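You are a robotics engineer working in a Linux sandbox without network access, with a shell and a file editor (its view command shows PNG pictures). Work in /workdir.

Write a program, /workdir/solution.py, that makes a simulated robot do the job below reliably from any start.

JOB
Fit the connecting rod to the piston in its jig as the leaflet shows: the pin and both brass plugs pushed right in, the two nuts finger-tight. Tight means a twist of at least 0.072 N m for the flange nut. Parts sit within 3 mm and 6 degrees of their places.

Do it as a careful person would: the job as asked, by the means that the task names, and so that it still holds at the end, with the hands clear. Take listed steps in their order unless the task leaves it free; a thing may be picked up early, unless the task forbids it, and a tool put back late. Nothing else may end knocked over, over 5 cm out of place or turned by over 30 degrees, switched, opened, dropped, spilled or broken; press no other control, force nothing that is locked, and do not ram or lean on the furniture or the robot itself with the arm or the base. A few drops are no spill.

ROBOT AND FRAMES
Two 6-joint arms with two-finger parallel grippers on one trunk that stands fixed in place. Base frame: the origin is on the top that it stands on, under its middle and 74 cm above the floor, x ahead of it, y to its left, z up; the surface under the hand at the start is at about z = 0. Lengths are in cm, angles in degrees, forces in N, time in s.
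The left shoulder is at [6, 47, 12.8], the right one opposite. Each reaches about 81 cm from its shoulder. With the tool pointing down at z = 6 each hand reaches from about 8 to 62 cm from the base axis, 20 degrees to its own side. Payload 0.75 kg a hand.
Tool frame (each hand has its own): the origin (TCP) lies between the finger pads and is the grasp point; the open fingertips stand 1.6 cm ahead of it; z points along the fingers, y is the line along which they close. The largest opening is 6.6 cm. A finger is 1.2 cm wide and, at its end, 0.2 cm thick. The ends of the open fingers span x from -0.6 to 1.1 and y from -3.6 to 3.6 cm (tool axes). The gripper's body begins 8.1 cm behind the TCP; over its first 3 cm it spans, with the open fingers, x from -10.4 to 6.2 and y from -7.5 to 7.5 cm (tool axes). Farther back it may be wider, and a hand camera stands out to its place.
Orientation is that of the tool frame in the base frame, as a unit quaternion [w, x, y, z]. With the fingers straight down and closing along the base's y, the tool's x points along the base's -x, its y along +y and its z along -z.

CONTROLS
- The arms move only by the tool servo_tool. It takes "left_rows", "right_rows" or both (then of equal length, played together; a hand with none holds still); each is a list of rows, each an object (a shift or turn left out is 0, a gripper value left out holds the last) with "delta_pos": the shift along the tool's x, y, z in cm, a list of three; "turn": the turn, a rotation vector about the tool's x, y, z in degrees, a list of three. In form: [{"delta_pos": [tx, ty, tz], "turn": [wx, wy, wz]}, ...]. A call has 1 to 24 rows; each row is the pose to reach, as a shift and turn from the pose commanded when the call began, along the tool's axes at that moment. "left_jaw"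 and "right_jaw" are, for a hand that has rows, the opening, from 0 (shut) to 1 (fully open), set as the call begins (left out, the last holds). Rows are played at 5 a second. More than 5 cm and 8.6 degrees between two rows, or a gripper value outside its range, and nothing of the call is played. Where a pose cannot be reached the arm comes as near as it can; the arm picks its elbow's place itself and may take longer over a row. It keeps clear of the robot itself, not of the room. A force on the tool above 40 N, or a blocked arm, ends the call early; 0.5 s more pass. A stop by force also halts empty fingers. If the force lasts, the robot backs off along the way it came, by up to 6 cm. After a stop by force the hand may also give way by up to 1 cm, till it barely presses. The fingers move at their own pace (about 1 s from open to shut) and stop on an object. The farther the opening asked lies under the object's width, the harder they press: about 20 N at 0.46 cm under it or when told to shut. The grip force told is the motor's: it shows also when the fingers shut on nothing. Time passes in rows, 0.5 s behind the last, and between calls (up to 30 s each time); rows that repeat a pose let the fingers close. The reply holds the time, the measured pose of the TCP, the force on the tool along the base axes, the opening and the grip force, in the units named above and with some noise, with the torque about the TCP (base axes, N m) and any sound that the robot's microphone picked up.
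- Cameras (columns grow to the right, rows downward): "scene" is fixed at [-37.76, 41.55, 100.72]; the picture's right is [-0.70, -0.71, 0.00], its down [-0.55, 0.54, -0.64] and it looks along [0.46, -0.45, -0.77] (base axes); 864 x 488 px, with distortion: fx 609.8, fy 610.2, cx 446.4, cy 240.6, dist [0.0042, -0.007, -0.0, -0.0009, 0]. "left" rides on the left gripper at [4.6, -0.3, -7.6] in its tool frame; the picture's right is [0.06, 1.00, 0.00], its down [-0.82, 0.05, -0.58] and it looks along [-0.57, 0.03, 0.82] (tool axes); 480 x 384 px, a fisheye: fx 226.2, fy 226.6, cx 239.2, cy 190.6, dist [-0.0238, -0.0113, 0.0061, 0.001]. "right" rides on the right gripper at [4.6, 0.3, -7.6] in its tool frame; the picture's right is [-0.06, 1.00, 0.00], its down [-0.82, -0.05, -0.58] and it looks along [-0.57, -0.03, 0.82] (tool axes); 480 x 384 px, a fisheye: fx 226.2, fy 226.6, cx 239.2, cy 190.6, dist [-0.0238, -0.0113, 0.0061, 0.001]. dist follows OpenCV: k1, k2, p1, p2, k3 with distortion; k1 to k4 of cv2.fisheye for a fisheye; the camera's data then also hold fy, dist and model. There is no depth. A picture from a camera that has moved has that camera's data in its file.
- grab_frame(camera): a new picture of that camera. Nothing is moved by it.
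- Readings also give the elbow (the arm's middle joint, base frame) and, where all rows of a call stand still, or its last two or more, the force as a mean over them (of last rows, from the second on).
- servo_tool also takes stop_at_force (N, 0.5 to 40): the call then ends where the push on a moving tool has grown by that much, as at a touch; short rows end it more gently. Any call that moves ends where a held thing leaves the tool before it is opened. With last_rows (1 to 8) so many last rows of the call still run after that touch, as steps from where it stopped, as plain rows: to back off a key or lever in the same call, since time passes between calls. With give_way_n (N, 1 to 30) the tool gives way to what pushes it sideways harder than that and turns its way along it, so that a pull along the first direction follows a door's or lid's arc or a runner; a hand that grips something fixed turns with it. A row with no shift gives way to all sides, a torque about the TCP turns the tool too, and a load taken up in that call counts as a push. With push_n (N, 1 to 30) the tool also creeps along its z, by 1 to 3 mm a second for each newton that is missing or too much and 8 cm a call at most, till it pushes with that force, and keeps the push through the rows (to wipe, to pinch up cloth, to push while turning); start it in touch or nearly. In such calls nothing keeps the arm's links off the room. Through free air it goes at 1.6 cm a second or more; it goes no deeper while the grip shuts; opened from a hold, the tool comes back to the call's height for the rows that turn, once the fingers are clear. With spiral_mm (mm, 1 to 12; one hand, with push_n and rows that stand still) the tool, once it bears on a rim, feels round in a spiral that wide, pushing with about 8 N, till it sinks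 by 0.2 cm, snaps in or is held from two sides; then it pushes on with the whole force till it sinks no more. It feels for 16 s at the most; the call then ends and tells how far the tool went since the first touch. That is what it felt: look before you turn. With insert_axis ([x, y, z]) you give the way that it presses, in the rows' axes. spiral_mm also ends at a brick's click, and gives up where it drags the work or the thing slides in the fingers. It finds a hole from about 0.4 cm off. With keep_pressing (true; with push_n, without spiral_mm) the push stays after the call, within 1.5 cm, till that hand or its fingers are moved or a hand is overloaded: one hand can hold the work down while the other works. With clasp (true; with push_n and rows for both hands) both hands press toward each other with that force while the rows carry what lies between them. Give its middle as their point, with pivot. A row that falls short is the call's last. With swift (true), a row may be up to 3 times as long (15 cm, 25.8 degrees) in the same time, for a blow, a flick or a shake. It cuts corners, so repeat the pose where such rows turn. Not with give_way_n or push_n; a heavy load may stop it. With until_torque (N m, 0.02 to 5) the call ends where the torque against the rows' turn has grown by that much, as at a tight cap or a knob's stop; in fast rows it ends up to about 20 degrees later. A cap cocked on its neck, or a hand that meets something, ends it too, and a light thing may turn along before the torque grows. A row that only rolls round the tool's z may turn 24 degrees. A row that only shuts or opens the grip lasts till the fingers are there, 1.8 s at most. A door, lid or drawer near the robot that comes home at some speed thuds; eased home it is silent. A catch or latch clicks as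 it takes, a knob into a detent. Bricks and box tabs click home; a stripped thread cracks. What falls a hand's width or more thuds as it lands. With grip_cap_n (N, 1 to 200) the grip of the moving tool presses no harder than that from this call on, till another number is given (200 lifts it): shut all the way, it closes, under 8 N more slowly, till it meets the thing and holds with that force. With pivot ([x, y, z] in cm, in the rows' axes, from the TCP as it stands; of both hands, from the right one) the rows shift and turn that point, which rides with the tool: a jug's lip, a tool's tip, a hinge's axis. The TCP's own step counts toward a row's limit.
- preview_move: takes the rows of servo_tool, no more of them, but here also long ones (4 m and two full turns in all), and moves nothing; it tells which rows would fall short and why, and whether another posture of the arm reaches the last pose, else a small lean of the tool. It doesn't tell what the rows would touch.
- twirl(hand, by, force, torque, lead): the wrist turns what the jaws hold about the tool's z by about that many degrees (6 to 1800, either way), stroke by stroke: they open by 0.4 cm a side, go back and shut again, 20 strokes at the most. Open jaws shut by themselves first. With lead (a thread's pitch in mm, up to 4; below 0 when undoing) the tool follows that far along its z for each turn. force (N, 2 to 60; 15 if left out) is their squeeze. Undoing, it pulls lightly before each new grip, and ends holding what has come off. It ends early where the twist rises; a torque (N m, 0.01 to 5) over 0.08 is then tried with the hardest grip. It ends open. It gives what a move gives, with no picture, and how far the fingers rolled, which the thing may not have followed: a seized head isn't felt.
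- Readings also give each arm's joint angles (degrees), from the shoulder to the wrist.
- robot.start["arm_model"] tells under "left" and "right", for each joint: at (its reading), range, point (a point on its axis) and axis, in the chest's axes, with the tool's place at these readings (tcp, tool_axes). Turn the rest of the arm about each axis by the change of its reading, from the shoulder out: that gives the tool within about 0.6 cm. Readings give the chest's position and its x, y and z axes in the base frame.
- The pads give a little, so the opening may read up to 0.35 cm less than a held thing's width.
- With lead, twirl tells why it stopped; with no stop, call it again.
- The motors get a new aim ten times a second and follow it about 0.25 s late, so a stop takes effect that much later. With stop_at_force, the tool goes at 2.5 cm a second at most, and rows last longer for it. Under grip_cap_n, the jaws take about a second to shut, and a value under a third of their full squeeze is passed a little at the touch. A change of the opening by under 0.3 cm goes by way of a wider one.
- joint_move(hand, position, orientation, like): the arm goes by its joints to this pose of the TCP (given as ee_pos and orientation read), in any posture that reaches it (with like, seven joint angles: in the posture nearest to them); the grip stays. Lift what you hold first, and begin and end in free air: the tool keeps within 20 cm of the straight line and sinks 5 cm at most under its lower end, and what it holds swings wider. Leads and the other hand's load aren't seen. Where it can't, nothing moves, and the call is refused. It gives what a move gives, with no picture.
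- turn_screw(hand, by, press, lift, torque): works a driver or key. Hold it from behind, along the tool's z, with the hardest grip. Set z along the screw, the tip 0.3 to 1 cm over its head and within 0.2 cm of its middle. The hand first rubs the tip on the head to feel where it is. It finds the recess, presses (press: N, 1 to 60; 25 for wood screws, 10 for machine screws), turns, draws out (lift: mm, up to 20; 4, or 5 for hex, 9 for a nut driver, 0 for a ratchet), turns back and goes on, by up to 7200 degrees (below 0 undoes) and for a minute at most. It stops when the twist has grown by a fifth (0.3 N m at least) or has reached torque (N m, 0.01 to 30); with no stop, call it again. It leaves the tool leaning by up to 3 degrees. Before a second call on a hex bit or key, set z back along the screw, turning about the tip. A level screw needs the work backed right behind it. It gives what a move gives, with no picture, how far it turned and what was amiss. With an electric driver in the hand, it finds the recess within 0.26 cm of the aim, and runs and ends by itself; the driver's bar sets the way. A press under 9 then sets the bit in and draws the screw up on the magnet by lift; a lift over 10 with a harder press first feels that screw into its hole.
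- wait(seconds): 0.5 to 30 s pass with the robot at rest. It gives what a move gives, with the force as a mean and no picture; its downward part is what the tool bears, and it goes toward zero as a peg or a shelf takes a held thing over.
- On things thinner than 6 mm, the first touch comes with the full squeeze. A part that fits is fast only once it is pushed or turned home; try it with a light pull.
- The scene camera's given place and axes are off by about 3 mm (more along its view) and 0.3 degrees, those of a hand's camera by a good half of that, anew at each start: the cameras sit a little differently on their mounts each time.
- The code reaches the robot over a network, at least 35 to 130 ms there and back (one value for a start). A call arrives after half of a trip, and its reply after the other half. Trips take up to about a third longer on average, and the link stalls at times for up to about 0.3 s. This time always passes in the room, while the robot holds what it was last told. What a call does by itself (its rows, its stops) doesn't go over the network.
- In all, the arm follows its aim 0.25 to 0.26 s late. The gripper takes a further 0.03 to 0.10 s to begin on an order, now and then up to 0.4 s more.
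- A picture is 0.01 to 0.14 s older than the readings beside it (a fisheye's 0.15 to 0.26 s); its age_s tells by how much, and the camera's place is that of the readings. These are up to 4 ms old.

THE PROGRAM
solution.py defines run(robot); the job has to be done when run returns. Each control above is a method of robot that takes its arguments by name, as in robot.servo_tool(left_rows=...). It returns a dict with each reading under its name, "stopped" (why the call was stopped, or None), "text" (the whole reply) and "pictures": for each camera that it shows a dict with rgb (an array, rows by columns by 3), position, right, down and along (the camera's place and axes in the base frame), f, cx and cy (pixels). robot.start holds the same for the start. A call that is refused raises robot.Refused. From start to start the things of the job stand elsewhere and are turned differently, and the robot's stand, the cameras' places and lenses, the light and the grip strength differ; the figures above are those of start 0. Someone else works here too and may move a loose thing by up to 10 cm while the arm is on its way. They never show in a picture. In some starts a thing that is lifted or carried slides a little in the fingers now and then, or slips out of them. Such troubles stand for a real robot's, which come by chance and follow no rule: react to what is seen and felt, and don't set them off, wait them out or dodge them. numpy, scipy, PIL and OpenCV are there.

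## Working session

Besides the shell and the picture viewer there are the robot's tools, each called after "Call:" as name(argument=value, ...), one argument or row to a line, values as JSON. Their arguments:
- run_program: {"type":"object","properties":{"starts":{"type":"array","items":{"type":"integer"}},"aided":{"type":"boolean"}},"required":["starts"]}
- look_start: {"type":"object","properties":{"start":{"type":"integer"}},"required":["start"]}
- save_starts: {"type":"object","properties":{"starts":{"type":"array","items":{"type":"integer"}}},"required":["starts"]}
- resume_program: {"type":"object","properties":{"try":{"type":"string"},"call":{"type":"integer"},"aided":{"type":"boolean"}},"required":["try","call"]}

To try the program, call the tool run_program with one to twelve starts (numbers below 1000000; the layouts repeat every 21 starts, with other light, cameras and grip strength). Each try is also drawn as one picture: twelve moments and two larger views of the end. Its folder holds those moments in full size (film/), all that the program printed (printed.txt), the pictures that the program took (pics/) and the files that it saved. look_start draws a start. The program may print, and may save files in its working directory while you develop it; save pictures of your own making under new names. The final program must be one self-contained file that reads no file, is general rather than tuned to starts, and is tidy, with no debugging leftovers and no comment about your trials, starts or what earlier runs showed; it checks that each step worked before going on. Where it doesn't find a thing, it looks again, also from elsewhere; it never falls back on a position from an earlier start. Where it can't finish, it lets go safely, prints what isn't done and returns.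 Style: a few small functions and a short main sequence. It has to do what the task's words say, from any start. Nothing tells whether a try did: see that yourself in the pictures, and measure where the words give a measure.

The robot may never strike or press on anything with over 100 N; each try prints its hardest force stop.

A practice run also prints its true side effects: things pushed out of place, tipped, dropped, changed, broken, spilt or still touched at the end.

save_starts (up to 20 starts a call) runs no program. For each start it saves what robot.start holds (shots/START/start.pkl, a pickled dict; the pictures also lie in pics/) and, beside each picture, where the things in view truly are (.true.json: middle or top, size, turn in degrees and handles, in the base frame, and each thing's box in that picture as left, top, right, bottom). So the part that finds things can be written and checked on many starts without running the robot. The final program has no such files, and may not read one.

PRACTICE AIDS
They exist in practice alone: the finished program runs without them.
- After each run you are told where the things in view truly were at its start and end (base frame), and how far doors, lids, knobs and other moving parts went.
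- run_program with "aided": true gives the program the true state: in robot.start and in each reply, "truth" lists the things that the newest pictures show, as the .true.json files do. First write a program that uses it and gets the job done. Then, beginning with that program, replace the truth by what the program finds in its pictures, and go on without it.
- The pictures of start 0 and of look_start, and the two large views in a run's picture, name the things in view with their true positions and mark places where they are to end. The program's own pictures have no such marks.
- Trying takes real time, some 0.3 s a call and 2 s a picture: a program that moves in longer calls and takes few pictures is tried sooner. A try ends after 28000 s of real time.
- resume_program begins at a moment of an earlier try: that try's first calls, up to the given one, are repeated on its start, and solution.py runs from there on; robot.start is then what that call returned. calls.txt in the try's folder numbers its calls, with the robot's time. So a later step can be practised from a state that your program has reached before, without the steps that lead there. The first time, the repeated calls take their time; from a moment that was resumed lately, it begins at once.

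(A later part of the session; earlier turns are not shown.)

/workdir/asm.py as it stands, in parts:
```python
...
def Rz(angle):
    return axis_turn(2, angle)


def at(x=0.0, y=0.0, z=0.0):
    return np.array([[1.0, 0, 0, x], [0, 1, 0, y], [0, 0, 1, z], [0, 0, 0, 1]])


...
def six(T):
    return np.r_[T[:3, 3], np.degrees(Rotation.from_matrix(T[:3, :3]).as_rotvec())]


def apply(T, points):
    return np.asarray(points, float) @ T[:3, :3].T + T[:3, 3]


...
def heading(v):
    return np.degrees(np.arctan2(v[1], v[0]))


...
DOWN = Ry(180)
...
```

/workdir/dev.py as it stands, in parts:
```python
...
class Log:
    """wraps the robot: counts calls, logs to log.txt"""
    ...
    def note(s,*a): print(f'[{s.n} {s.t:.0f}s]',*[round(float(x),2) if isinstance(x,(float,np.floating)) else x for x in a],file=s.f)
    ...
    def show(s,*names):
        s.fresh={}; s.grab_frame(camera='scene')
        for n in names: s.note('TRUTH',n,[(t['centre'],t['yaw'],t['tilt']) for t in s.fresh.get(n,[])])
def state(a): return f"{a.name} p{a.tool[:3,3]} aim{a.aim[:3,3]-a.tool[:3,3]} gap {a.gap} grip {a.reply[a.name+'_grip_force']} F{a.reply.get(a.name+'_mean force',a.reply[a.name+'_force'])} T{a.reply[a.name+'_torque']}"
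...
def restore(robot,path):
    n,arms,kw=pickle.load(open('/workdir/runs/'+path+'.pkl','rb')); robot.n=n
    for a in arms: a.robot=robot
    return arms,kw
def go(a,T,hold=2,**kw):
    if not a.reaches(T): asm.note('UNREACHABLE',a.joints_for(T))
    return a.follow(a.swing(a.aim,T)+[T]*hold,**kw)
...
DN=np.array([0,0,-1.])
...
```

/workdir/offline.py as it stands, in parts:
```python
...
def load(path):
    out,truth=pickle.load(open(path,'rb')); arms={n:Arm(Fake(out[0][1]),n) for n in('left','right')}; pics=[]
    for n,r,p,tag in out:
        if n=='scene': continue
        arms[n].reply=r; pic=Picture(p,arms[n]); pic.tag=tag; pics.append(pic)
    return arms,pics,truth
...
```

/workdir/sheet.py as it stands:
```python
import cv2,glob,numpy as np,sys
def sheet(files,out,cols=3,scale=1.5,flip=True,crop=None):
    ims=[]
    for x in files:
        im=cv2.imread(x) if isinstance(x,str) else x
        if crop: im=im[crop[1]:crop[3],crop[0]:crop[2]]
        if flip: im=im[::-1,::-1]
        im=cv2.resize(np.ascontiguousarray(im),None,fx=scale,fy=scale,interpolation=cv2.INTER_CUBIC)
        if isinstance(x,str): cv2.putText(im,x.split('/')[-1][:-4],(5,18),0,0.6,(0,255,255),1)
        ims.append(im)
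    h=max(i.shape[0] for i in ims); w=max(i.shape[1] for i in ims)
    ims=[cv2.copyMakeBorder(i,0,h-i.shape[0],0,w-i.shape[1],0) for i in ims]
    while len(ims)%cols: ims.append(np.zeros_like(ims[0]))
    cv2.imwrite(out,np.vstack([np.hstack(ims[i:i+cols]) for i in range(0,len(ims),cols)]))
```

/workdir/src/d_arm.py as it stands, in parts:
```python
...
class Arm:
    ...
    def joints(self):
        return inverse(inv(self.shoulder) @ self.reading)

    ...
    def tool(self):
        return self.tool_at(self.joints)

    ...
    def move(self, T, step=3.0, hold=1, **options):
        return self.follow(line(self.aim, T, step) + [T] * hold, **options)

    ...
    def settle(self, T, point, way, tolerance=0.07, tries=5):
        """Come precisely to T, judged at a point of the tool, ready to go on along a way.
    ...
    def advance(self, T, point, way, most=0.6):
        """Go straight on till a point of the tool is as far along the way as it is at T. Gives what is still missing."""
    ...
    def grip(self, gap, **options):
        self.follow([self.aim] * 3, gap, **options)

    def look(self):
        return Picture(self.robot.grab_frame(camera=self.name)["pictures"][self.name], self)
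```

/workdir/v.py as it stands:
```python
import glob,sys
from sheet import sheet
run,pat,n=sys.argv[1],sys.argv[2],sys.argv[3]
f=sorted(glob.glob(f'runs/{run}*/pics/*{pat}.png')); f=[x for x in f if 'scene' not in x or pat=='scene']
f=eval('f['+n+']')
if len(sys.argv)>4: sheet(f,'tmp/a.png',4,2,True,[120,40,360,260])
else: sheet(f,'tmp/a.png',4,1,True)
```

```bash
cd /workdir && cut -c1-220 runs/022_start9/log.txt | grep -v "rod cap" | sed 's/right p\[[^]]*\] //'; cat runs/022_start9/printed.txt | head
```

```text
[333 0s] start aim[0. 0. 0.] gap 0.0 grip 20.5 F[0.2, 0.9, 0.6] T[-0.04, 0.0, 0.01] [ 0.01 -0.1  20.9 ] q6 90.2 lag 0.0
[335 496s] back aim[-0.02 -0.01 -0.06] gap 2.42 grip 0.1 F[-0.1, -0.5, 0.6] T[0.02, -0.02, -0.02] [ 0.04 -0.09 20.96] q6 -90.85 lag 1.05
[336 498s] height aim[-0.05 -0.06  0.23] gap 2.42 grip 0.0 F[0.59, 3.58, 1.4] T[-0.04, 0.02, -0.03] [ 0.04 -0.   19.66] q6 -91.19 lag 1.4
[337 499s] height aim[-0.06  0.06  0.52] gap 2.42 grip 0.1 F[-0.17, -0.26, -0.73] T[0.03, 0.01, -0.01] [ 0.03 -0.13 19.67] q6 -91.2 lag 1.4
[338 500s] height aim[-0.07  0.17  0.28] gap 2.42 grip 0.1 F[-0.95, -2.87, -1.91] T[0.04, 0.0, -0.04] [ 0.03 -0.17 20.19] q6 -91.22 lag 1.4
[339 502s] grip aim[-0.07  0.1   0.12] gap 1.36 grip 25.9 F[-0.82, -3.25, -0.6] T[0.11, 0.01, 0.0] [ 0.03 -0.09 20.35] q6 -91.2 lag 1.39
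[340 504s] fwd 211 aim[0.02 0.05 0.19] gap 1.35 grip 26.1 F[-0.4, -1.7, 0.9] T[0.07, -0.05, 0.03] [-0.06 -0.05 20.28] q6 119.56 lag 1.96
[341 504s] TRUTH flange nut [([18.5, -0.1, 20.2], -119.0, 1), ([1.1, -27.4, 0.5], 114.0, 0)]
[343 509s] back aim[-0.05 -0.03  0.22] gap 2.39 grip 0.1 F[1.0, 4.4, 0.8] T[0.0, 0.03, -0.05] [ 0.01  0.03 20.25] q6 -119.72 lag 1.19
[344 510s] height aim[-0.06 -0.07  0.09] gap 2.39 grip 0.0 F[0.63, 3.55, 1.62] T[-0.03, 0.03, -0.02] [ 0.01  0.07 20.08] q6 -119.7 lag 1.19
[345 512s] height aim[-0.07 -0.12  0.03] gap 2.39 grip 0.0 F[0.95, 3.48, 1.32] T[-0.04, -0.01, -0.05] [ 0.02  0.08 20.01] q6 -119.83 lag 1.32
[346 513s] grip aim[-0.09 -0.12  0.08] gap 1.35 grip 25.8 F[0.76, 3.35, 2.99] T[-0.04, -0.03, 0.01] [ 0.04  0.08 19.96] q6 -119.97 lag 1.44
[347 516s] fwd 240 aim[-0.01 -0.11  0.18] gap 1.36 grip 26.5 F[-0.1, 4.4, 1.6] T[-0.01, 0.02, 0.04] [-0.05  0.07 19.86] q6 119.66 lag 1.82
[348 516s] TRUTH flange nut [([18.6, 0.0, 20.1], -2.0, 0), ([1.1, -27.4, 0.5], 114.0, 0)]
[350 521s] back aim[0.04 0.01 0.31] gap 2.44 grip 0.0 F[0.7, 1.7, -0.1] T[-0.02, 0.04, -0.02] [-0.1  -0.06 19.73] q6 -119.76 lag 1.29
[351 522s] height aim[0.09 0.06 0.35] gap 2.44 grip 0.1 F[-0.68, -2.34, -1.77] T[0.04, 0.0, -0.02] [-0.09 -0.08 19.92] q6 -120.0 lag 1.52
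[352 524s] grip aim[0.09 0.08 0.15] gap 1.23 grip 25.9 F[-1.18, -3.66, -0.73] T[0.08, 0.03, 0.01] [-0.1  -0.1  20.12] q6 -120.04 lag 1.52
[353 527s] fwd 240 aim[-0.07  0.05  0.27] gap 1.23 grip 25.8 F[1.9, 1.7, -0.3] T[-0.12, 0.05, 0.04] [ 0.07 -0.07 20.  ] q6 119.55 lag 1.85
[354 527s] TRUTH flange nut [([18.5, 0.0, 20.0], 104.0, 0), ([1.1, -27.4, 0.5], 114.0, 0)]
[356 532s] back aim[-0.05  0.02  0.12] gap 2.43 grip 0.1 F[-0.7, 0.6, 0.1] T[-0.02, 0.01, -0.03] [ 0.05 -0.04 20.15] q6 -119.79 lag 1.2
[357 533s] height aim[-0.09 -0.01  0.16] gap 2.43 grip 0.1 F[1.04, 3.61, 1.38] T[-0.06, 0.0, -0.03] [ 0.06  0.02 19.91] q6 -119.78 lag 1.2
[358 534s] grip aim[-0.09 -0.02  0.16] gap 1.21 grip 25.5 F[1.18, 3.87, 2.08] T[-0.08, -0.01, -0.03] [ 0.06  0.03 19.91] q6 -119.92 lag 1.32
[359 537s] !! servo_tool stopped in row 12 (right hand): the torque grew by the amount asked; the commanded pose is now the measured one ['stopped in row 12 (right hand): the torque grew by the amount asked; the commande
[359 537s] fwd 214 aim[0. 0. 0.] gap 1.22 grip 26.0 F[0.0, 2.9, -0.7] T[-0.01, 0.01, -0.07] [-0.34  0.12 19.87] q6 93.6 lag 0.0
[360 537s] TRUTH flange nut [([18.6, 0.0, 19.9], -109.0, 0), ([1.1, -27.4, 0.5], 114.0, 0)]
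[360 537s] SAVED stop
[360 537s] 92.98
[361 539s] open aim[-0.08  0.1   0.03] gap 2.42 grip 0.1 F[0.05, 1.33, 0.72] T[-0.06, 0.02, -0.02] [-0.27  0.01 19.84] q6 93.23 lag 0.23
[362 540s] back aim[-0.11  0.21  0.04] gap 2.42 grip 0.0 F[-1.5, -4.8, -2.2] T[0.04, -0.03, -0.03] [-0.23 -0.1  19.83] q6 33.28 lag 0.15
[364 542s] grip aim[-0.13  0.22  0.02] gap 1.2 grip 26.3 F[-1.53, -4.13, -0.6] T[0.05, -0.03, -0.01] [-0.21 -0.11 19.85] q6 33.26 lag 0.15
[365 542s] TRUTH flange nut [([18.6, 0.0, 19.9], -109.0, 0), ([1.1, -27.4, 0.5], 114.0, 0)]
[366 544s] slow aim[-0.14  0.2   0.02] gap 1.21 grip 25.6 F[-0.73, -0.44, 2.68] T[-0.16, 0.09, 0.13] [-0.2  -0.09 19.85] q6 35.38 lag 1.04
[367 544s] TRUTH flange nut [([18.6, 0.0, 19.9], -109.0, 0), ([1.1, -27.4, 0.5], 114.0, 0)]
[368 546s] slow aim[-0.12  0.25  0.02] gap 1.2 grip 25.7 F[-0.77, -2.33, 1.51] T[-0.16, 0.08, 0.14] [-0.22 -0.15 19.85] q6 38.43 lag 1.0
[369 546s] TRUTH flange nut [([18.6, 0.0, 19.9], -110.0, 0), ([1.1, -27.4, 0.5], 114.0, 0)]
[370 548s] slow aim[-0.11  0.22  0.02] gap 1.22 grip 26.5 F[-0.49, -0.85, 2.65] T[-0.14, 0.04, 0.13] [-0.23 -0.12 19.85] q6 41.57 lag 0.89
[371 548s] TRUTH flange nut [([18.6, 0.0, 19.9], -110.0, 1), ([1.1, -27.4, 0.5], 114.0, 0)]
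[372 549s] slow aim[-0.09  0.25  0.01] gap 1.23 grip 25.9 F[-1.55, -5.2, 0.18] T[0.03, -0.02, 0.11] [-0.25 -0.15 19.86] q6 44.29 lag 1.16
[373 549s] TRUTH flange nut [([18.6, 0.0, 19.9], -111.0, 0), ([1.1, -27.4, 0.5], 114.0, 0)]
[374 551s] slow aim[-0.06  0.22  0.01] gap 1.26 grip 26.1 F[-1.44, -4.52, -0.01] T[0.04, 0.0, 0.13] [-0.28 -0.12 19.86] q6 47.68 lag 0.83
[375 551s] TRUTH flange nut [([18.6, 0.0, 19.9], -111.0, 1), ([1.1, -27.4, 0.5], 114.0, 0)]
[376 553s] slow aim[-0.04  0.23  0.03] gap 1.26 grip 26.3 F[-0.95, -1.85, 0.12] T[-0.1, 0.01, 0.15] [-0.3  -0.13 19.84] q6 50.62 lag 0.9
[377 553s] TRUTH flange nut [([18.6, 0.0, 19.9], -111.0, 1), ([1.1, -27.4, 0.5], 114.0, 0)]
[378 555s] slow aim[0.04 0.18 0.  ] gap 1.24 grip 26.0 F[-0.64, 0.31, 3.4] T[-0.12, 0.06, 0.02] [-0.38 -0.08 19.87] q6 53.58 lag 1.07
[379 555s] TRUTH flange nut [([18.6, 0.1, 19.9], -111.0, 1), ([1.1, -27.4, 0.5], 114.0, 0)]
[380 557s] slow aim[0.07 0.2  0.  ] gap 1.23 grip 25.4 F[-0.43, -0.28, 4.15] T[-0.22, 0.05, 0.16] [-0.41 -0.1  19.87] q6 56.59 lag 1.06
[381 557s] TRUTH flange nut [([18.6, 0.0, 19.9], -111.0, 1), ([1.1, -27.4, 0.5], 114.0, 0)]
[382 558s] slow aim[0.08 0.18 0.  ] gap 1.19 grip 26.3 F[-1.14, -1.43, 1.68] T[-0.06, 0.09, 0.21] [-0.42 -0.08 19.87] q6 59.27 lag 1.38
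[383 558s] TRUTH flange nut [([18.6, 0.1, 19.9], -113.0, 1), ([1.1, -27.4, 0.5], 114.0, 0)]
[384 560s] slow aim[0.15 0.16 0.  ] gap 1.12 grip 26.1 F[-1.56, -0.92, 1.82] T[-0.1, 0.01, 0.03] [-0.49 -0.05 19.87] q6 62.81 lag 0.92
[385 560s] TRUTH flange nut [([18.6, 0.0, 19.9], -113.0, 1), ([1.1, -27.4, 0.5], 114.0, 0)]
[387 562s] TRUTH flange nut [([18.6, 0.0, 19.9], -113.0, 0), ([1.1, -27.4, 0.5], 114.0, 0)]
```

```bash
cd /workdir
cat > solution.py <<'EOF'
import sys; sys.path.insert(0,'/workdir')
from dev import *
def run(robot):
    robot=Log(robot); note=robot.note
    arms,kw=restore(robot,'022_start9/stop'); cal=kw['cal']; L,R=arms; J=cal.jig; goal,G=kw['goal'],kw['G']; pics=[]
    N=np.r_[goal[:2,3],19.9]
    def st(tag): note(tag,state(R),apply(inv(R.tool),N),'q6',R.joints[5],'lag',six(inv(R.reading)@R.sent)[5],[v for k,v in R.reply.items() if 'mean' in k and 'right' in k])
    st('start'); note(list(R.reply))
    R.grip(2.4); yaw=heading(R.tool[:,0])
    T=at(*N)@Rz(yaw+120+180)@DOWN@at(-.3,0,-1.6)
    go(R,at(z=1.2)@T); R.settle(at(z=1)@T,[0,0,1.6],DN); R.advance(T,[0,0,1.6],DN); st('down'); pics.append(R.look())
    R.grip(0); st('grip'); robot.show('flange nut'); pics.append(R.look())
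    A=R.aim
    for k in range(1,16):
        R.move(A@at(.3)@Rz(3*k)@at(-.3),hold=4); st('slow'); robot.show('flange nut')
    pics.append(R.look())
    R.grip(2.4); robot.show('flange nut','rod cap'); pics.append(R.look())
EOF
```

```text
(no output)
```

Call:
resume_program(
  try="022_start9",
  call=360,
  aided=true,
)

```text
start 9: the program ran to its end; ended at 581 s after 43 calls; force stops 0; side effects: none; picture: runs/023_start9/film.png
truly, at the start (base frame, cm): connecting rod middle [34.3, 15.5, 9.0], turned -84.0 degrees; gudgeon pin middle [-0.1, 26.3, 0.8], turned 57.0 degrees; pin plug middle [4.4, 19.7, 0.7], turned -175.0 degrees; pin plug middle [15.5, 35.8, 0.7], turned 19.0 degrees; rod shell middle [23.0, 12.1, 0.8], turned -3.0 degrees; setting mandrel middle [27.4, -31.1, 1.7], turned 60.0 degrees; rod cap middle [33.4, 3.4, 1.1], turned -176.0 degrees; flange nut middle [5.6, -19.4, 0.5], turned -69.0 degrees; flange nut middle [1.1, -27.4, 0.5], turned 114.0 degrees; piston middle [16.0, 0.0, 7.1], turned -90.0 degrees; rod holder middle [34.3, 15.5, 6.1], turned -84.0 degrees; leaflet middle [45.2, -24.9, 13.3], turned -79.0 degrees; mandrel holder middle [21.0, -24.0, 1.1], turned -90.0 degrees; pin holder middle [13.2, 26.0, 1.1], turned -118.0 degrees; blue bench bin middle [59.0, 47.0, 3.8], turned -87.0 degrees; nut holder middle [9.0, -29.0, 0.9], turned -90.0 degrees
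truly, at the end (base frame, cm): connecting rod middle [16.0, 0.0, 13.3], turned -90.0 degrees; pin plug middle [15.5, 35.8, 0.7], turned 19.0 degrees; setting mandrel middle [16.0, 0.0, 17.2], turned 90.0 degrees; rod cap middle [16.0, 0.0, 18.3], turned -91.0 degrees; flange nut middle [18.6, 0.0, 19.9], turned -114.0 degrees; flange nut middle [1.1, -27.4, 0.5], turned 114.0 degrees; piston middle [16.0, 0.0, 7.1], turned -91.0 degrees; rod holder middle [34.1, 15.7, 6.1], turned -84.0 degrees; pin holder middle [13.2, 26.0, 1.1], turned -118.0 degrees; mandrel holder middle [21.0, -24.0, 1.1], turned -90.0 degrees; nut holder middle [9.0, -29.0, 0.9], turned -90.0 degrees; leaflet middle [45.2, -24.9, 13.3], turned -79.0 degrees
```

```bash
cd /workdir && cut -c1-220 runs/023_start9/log.txt | grep -v "rod cap" | sed 's/right p\[[^]]*\] //; s/, (\[1.1.*//'; python v.py 023 right "0:4" z
```

```text
[360 0s] start aim[0. 0. 0.] gap 1.22 grip 26.0 F[0.0, 2.9, -0.7] T[-0.01, 0.01, -0.07] [-0.36  0.01  1.57] q6 93.6 lag 0.0 []
[360 0s] ['stopped', 'text', 'time_s', 'left_ee_pos', 'left_orientation', 'left_force', 'left_torque', 'left_gripper_width', 'left_grip_force', 'left_joint angles', 'left_elbow', 'right_ee_pos', 'right_orientation', 'rig
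[363 546s] settle [-0.06 -0.11  0.6 ] [ 0.12 -0.87  1.02]
[364 548s] settle [-0.06  0.03  0.14] [ 0.   -0.31  0.03]
[365 550s] advance 0.86 [-0.05  0.07 -0.02] [2.1, 6.2, 2.8]
[365 550s] down aim[-0.11 -0.07  0.72] gap 2.42 grip 0.1 F[1.72, 6.24, 1.63] T[-0.08, 0.01, 0.01] [0.22 0.04 1.62] q6 -26.75 lag 1.05 [[1.72, 6.24, 1.63]]
[367 551s] grip aim[-0.07 -0.08  0.72] gap 1.22 grip 25.9 F[1.27, 5.46, 0.74] T[-0.02, -0.07, 0.03] [ 0.24 -0.    1.62] q6 -26.84 lag 1.14 [[1.27, 5.46, 0.74]]
[368 551s] TRUTH flange nut [([18.6, 0.0, 19.9], -109.0, 0)
[370 553s] slow aim[-0.06 -0.03  0.71] gap 1.23 grip 26.5 F[1.41, 5.63, 1.62] T[-0.06, -0.07, 0.17] [ 0.2  -0.02  1.63] q6 -23.99 lag 1.29 [[1.41, 5.63, 1.62]]
[371 553s] TRUTH flange nut [([18.6, 0.0, 19.9], -110.0, 0)
[372 555s] slow aim[-0.07 -0.01  0.7 ] gap 1.23 grip 25.6 F[0.68, 3.5, -0.07] T[0.08, 0.09, 0.16] [0.18 0.   1.64] q6 -21.2 lag 1.44 [[0.68, 3.5, -0.07]]
[373 555s] TRUTH flange nut [([18.6, 0.0, 19.9], -112.0, 0)
[374 557s] slow aim[-0.06  0.01  0.69] gap 1.25 grip 25.7 F[0.24, 0.77, -1.32] T[0.06, -0.12, 0.19] [ 0.16 -0.01  1.65] q6 -17.96 lag 1.2 [[0.24, 0.77, -1.32]]
[375 557s] TRUTH flange nut [([18.6, 0.0, 19.9], -112.0, 0)
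[376 559s] slow aim[-0.03  0.07  0.65] gap 1.3 grip 26.0 F[-0.59, -1.42, -4.02] T[0.13, -0.14, 0.17] [ 0.09 -0.03  1.69] q6 -15.07 lag 1.28 [[-0.59, -1.42, -4.02]]
[377 559s] TRUTH flange nut [([18.5, -0.1, 20.0], -113.0, 1)
[378 561s] slow aim[-0.    0.09  0.65] gap 1.33 grip 25.6 F[-1.5, -2.6, -4.37] T[0.16, -0.03, 0.13] [ 0.07 -0.04  1.7 ] q6 -12.17 lag 1.36 [[-1.5, -2.6, -4.37]]
[379 561s] TRUTH flange nut [([18.5, -0.1, 20.0], -113.0, 1)
[380 562s] slow aim[0.01 0.1  0.64] gap 1.32 grip 25.5 F[-0.73, -1.52, -0.47] T[0.0, 0.09, 0.15] [ 0.05 -0.05  1.71] q6 -8.67 lag 0.88 [[-0.73, -1.52, -0.47]]
[381 562s] TRUTH flange nut [([18.5, -0.1, 20.0], -113.0, 1)
[382 564s] slow aim[-0.    0.11  0.63] gap 1.37 grip 26.1 F[-1.17, -2.76, -1.84] T[-0.03, 0.03, 0.14] [ 0.04 -0.02  1.72] q6 -6.07 lag 1.2 [[-1.17, -2.76, -1.84]]
[383 564s] TRUTH flange nut [([18.5, -0.1, 20.0], -114.0, 1)
[384 566s] slow aim[0.01 0.09 0.63] gap 1.38 grip 26.1 F[-1.04, -0.52, 0.2] T[-0.02, 0.03, 0.13] [ 0.06 -0.03  1.72] q6 -3.11 lag 1.26 [[-1.04, -0.52, 0.2]]
[385 566s] TRUTH flange nut [([18.5, 0.0, 20.0], -114.0, 0)
[386 568s] slow aim[0.03 0.11 0.62] gap 1.41 grip 25.8 F[-0.98, -1.75, -0.68] T[-0.04, 0.02, 0.14] [ 0.03 -0.02  1.73] q6 0.14 lag 1.0 [[-0.98, -1.75, -0.68]]
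[387 568s] TRUTH flange nut [([18.5, 0.0, 20.0], -114.0, 0)
[388 570s] slow aim[0.02 0.06 0.62] gap 1.42 grip 26.3 F[0.19, 1.83, -0.38] T[-0.06, -0.05, 0.11] [ 0.09 -0.02  1.72] q6 3.0 lag 1.14 [[0.19, 1.83, -0.38]]
[389 570s] TRUTH flange nut [([18.5, 0.0, 19.9], -114.0, 0)
[390 572s] slow aim[0.07 0.14 0.6 ] gap 1.42 grip 25.7 F[-1.63, -2.81, -1.03] T[0.09, 0.01, 0.08] [-0.02 -0.02  1.75] q6 5.79 lag 1.34 [[-1.63, -2.81, -1.03]]
[391 572s] TRUTH flange nut [([18.5, -0.1, 20.0], -114.0, 1)
[392 573s] slow aim[0.04 0.06 0.61] gap 1.42 grip 26.1 F[0.14, 1.75, 0.0] T[-0.07, -0.01, 0.11] [ 0.07 -0.01  1.74] q6 8.73 lag 1.38 [[0.14, 1.75, 0.0]]
[393 573s] TRUTH flange nut [([18.6, 0.0, 19.9], -114.0, 0)
[394 575s] slow aim[0.07 0.15 0.58] gap 1.42 grip 26.2 F[-1.9, -3.48, -2.01] T[0.07, 0.0, 0.06] [-0.03  0.01  1.77] q6 11.83 lag 1.3 [[-1.9, -3.48, -2.01]]
[395 575s] TRUTH flange nut [([18.5, -0.1, 20.0], -114.0, 1)
[396 577s] slow aim[0.08 0.11 0.58] gap 1.41 grip 26.3 F[-0.85, 0.54, -0.27] T[-0.05, 0.08, 0.03] [0.01 0.   1.77] q6 14.88 lag 1.21 [[-0.85, 0.54, -0.27]]
[397 577s] TRUTH flange nut [([18.6, 0.0, 20.0], -114.0, 0)
[398 579s] slow aim[0.08 0.09 0.58] gap 1.36 grip 25.7 F[-0.92, 0.5, -0.06] T[-0.05, 0.02, 0.03] [0.02 0.01 1.77] q6 18.04 lag 1.09 [[-0.92, 0.5, -0.06]]
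[399 579s] TRUTH flange nut [([18.6, 0.0, 19.9], -114.0, 0)
[402 581s] TRUTH flange nut [([18.6, 0.0, 19.9], -114.0, 0)
```

View /workdir/tmp/a.png

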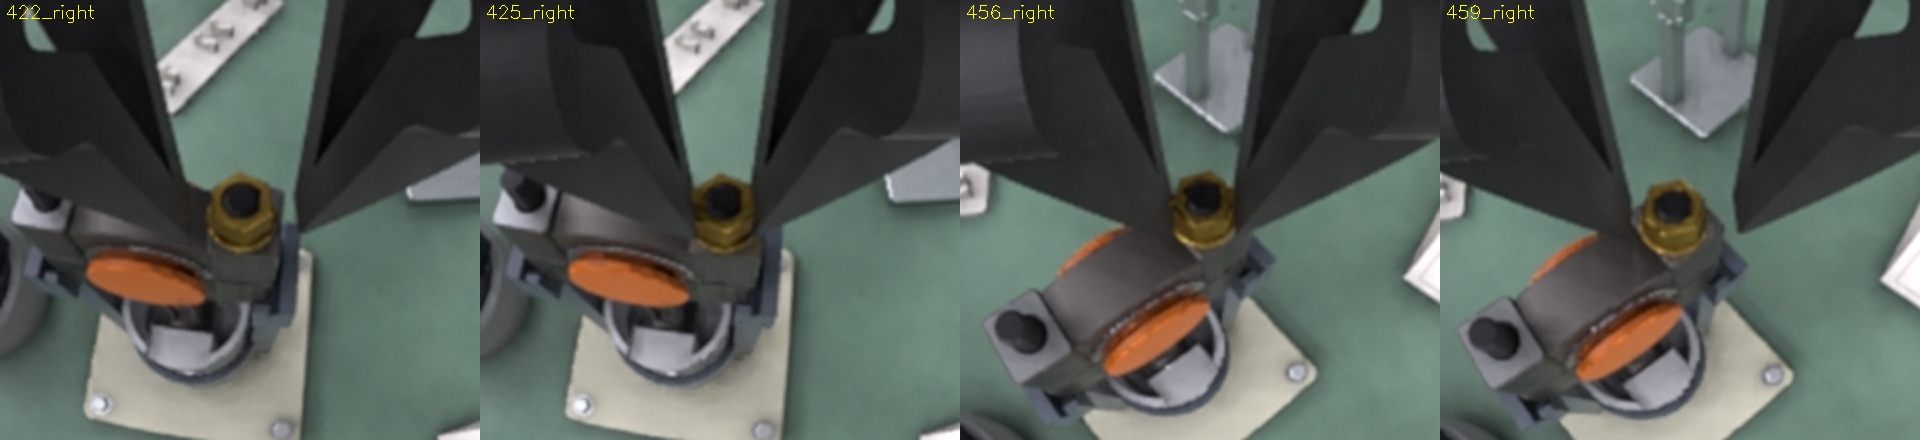

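```bash
cd /workdir
python - <<'EOF'
import pickle,numpy as np
from asm import *
np.set_printoptions(precision=1,suppress=True,linewidth=200)
d=pickle.load(open('runs/020_start9/prev.pkl','rb'))
print(type(d),len(d)); print(d[0])
import collections,re
c=collections.Counter(re.sub(r'[-\d.]+','N',x[-1] if isinstance(x[-1],str) else str(x))[:300] for x in d)
for k,v in c.most_common(12): print(v,k)
EOF
```

```text
<class 'list'> 400
([array([[ -0.6,  -0.8,   0. ,  20.5],
       [ -0.8,   0.6,  -0. , -27.5],
       [  0. ,  -0. ,  -1. ,  27.8],
       [  0. ,   0. ,   0. ,   1. ]]), array([[ -0.7,  -0.8,   0. ,  19.2],
       [ -0.8,   0.7,  -0. , -24.9],
       [  0. ,  -0. ,  -1. ,  26.7],
       [  0. ,   0. ,   0. ,   1. ]]), array([[ -0.7,  -0.7,   0. ,  17.4],
       [ -0.7,   0.7,  -0. , -22.4],
       [  0. ,  -0. ,  -1. ,  25.5],
       [  0. ,   0. ,   0. ,   1. ]]), array([[ -0.8,  -0.6,   0. ,  15.2],
       [ -0.6,   0.8,  -0. , -20.1],
       [  0. ,  -0. ,  -1. ,  24.3],
       [  0. ,   0. ,   0. ,   1. ]]), array([[ -0.8,  -0.6,   0. ,  12.6],
       [ -0.6,   0.8,  -0. , -18.1],
       [  0. ,  -0. ,  -1. ,  23. ],
       [  0. ,   0. ,   0. ,   1. ]]), array([[ -0.9,  -0.5,   0. ,   9.7],
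       [ -0.5,   0.9,  -0. , -16.3],
       [  0. ,  -0. ,  -1. ,  21.7],
       [  0. ,   0. ,   0. ,   1. ]]), array([[ -0.9,  -0.4,   0. ,   6.5],
       [ -0.4,   0.9,  -0. , -15. ],
       [ -0. ,  -0. ,  -1. ,  20.3],
       [  0. ,   0. ,   0. ,   1. ]]), array([[ -1. ,  -0.3,   0. ,  -0.5],
       [ -0.3,   1. ,  -0. , -13.5],
       [ -0. ,  -0. ,  -1. ,  17.3],
       [  0. ,   0. ,   0. ,   1. ]]), array([[ -1. ,  -0.3,   0. ,  -0.4],
       [ -0.3,   1. ,  -0. , -13.6],
       [ -0. ,  -0. ,  -1. ,  13.3],
       [  0. ,   0. ,   0. ,   1. ]]), array([[ -1. ,  -0.3,   0. ,  -0.4],
       [ -0.3,   1. ,  -0. , -13.6],
       [ -0. ,  -0. ,  -1. ,   9.3],
       [  0. ,   0. ,   0. ,   1. ]]), array([[ -1. ,  -0.3,   0. ,  -0.3],
       [ -0.3,   1. ,  -0. , -13.7],
       [ -0. ,  -0. ,  -1. ,   7.4],
       [  0. ,   0. ,   0. ,   1. ]]), array([[ -1. ,  -0.3,   0. ,  -0.3],
       [ -0.3,   1. ,  -0. , -13.7],
       [ -0. ,  -0. ,  -1. ,   5.4],
       [  0. ,   0. ,   0. ,   1. ]]), array([[ -1. ,  -0.3,   0. ,  -0.3],
       [ -0.3,   1. ,  -0. , -13.7],
       [ -0. ,  -0. ,  -1. ,   3.4],
       [  0. ,   0. ,   0. ,   1. ]]), array([[ -1. ,  -0.3,   0. ,  -0.3],
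       [ -0.3,   1. ,  -0. , -13.7],
       [ -0. ,  -0. ,  -1. ,   1.4],
       [  0. ,   0. ,   0. ,   1. ]])], 'every row is in reach')
236 every row is in reach
34 right hand would fall short: row N, N, N, N, N (row N: the arm would meet the robot's body; short by N cm and N degrees; no clear posture reaches the last pose from here)
23 right hand would fall short: row N, N, N (row N: the arm would meet the robot's body; short by N cm and N degrees; no clear posture reaches the last pose from here; it does with the tool turned by [N, N, N] degrees about the base axes)
21 right hand would fall short: row N (row N: the arm would meet the robot's body; short by N cm and N degrees; no clear posture reaches the last pose from here; it does with the tool turned by [N, N, N] degrees about the base axes)
21 right hand would fall short: row N, N (row N: the arm would meet the robot's body; short by N cm and N degrees; no clear posture reaches the last pose from here; it does with the tool turned by [N, N, N] degrees about the base axes)
14 right hand would fall short: row N, N, N, N, N, N, N (row N: joint N at its end (N is at the shoulder); short by N cm and N degrees; another posture of the arm reaches the last pose)
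9 right hand would fall short: row N, N, N, N (row N: the arm would meet the robot's body; short by N cm and N degrees; no clear posture reaches the last pose from here; it does with the tool turned by [N, N, N] degrees about the base axes)
9 right hand would fall short: row N, N, N, N (row N: the arm would meet the robot's body; short by N cm and N degrees; no clear posture reaches the last pose from here)
6 right hand would fall short: row N, N, N, N, N, N, N (row N: the arm would meet the robot's body; short by N cm and N degrees; no clear posture reaches the last pose from here; it does with the tool turned by [N, N, N] degrees about the base axes)
4 right hand would fall short: row N, N, N, N, N, N (row N: the arm would meet the robot's body; short by N cm and N degrees; no clear posture reaches the last pose from here)
4 right hand would fall short: row N, N, N, N, N, N, N (row N: joint N at its end (N is at the shoulder); short by N cm and N degrees; no clear posture reaches the last pose from here; it does with the tool turned by [N, N, N] degrees about the base axes)
3 right hand would fall short: row N, N, N, N, N, N, N (row N: the arm would meet the robot's body; short by N cm and N degrees; no clear posture reaches the last pose from here)
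```

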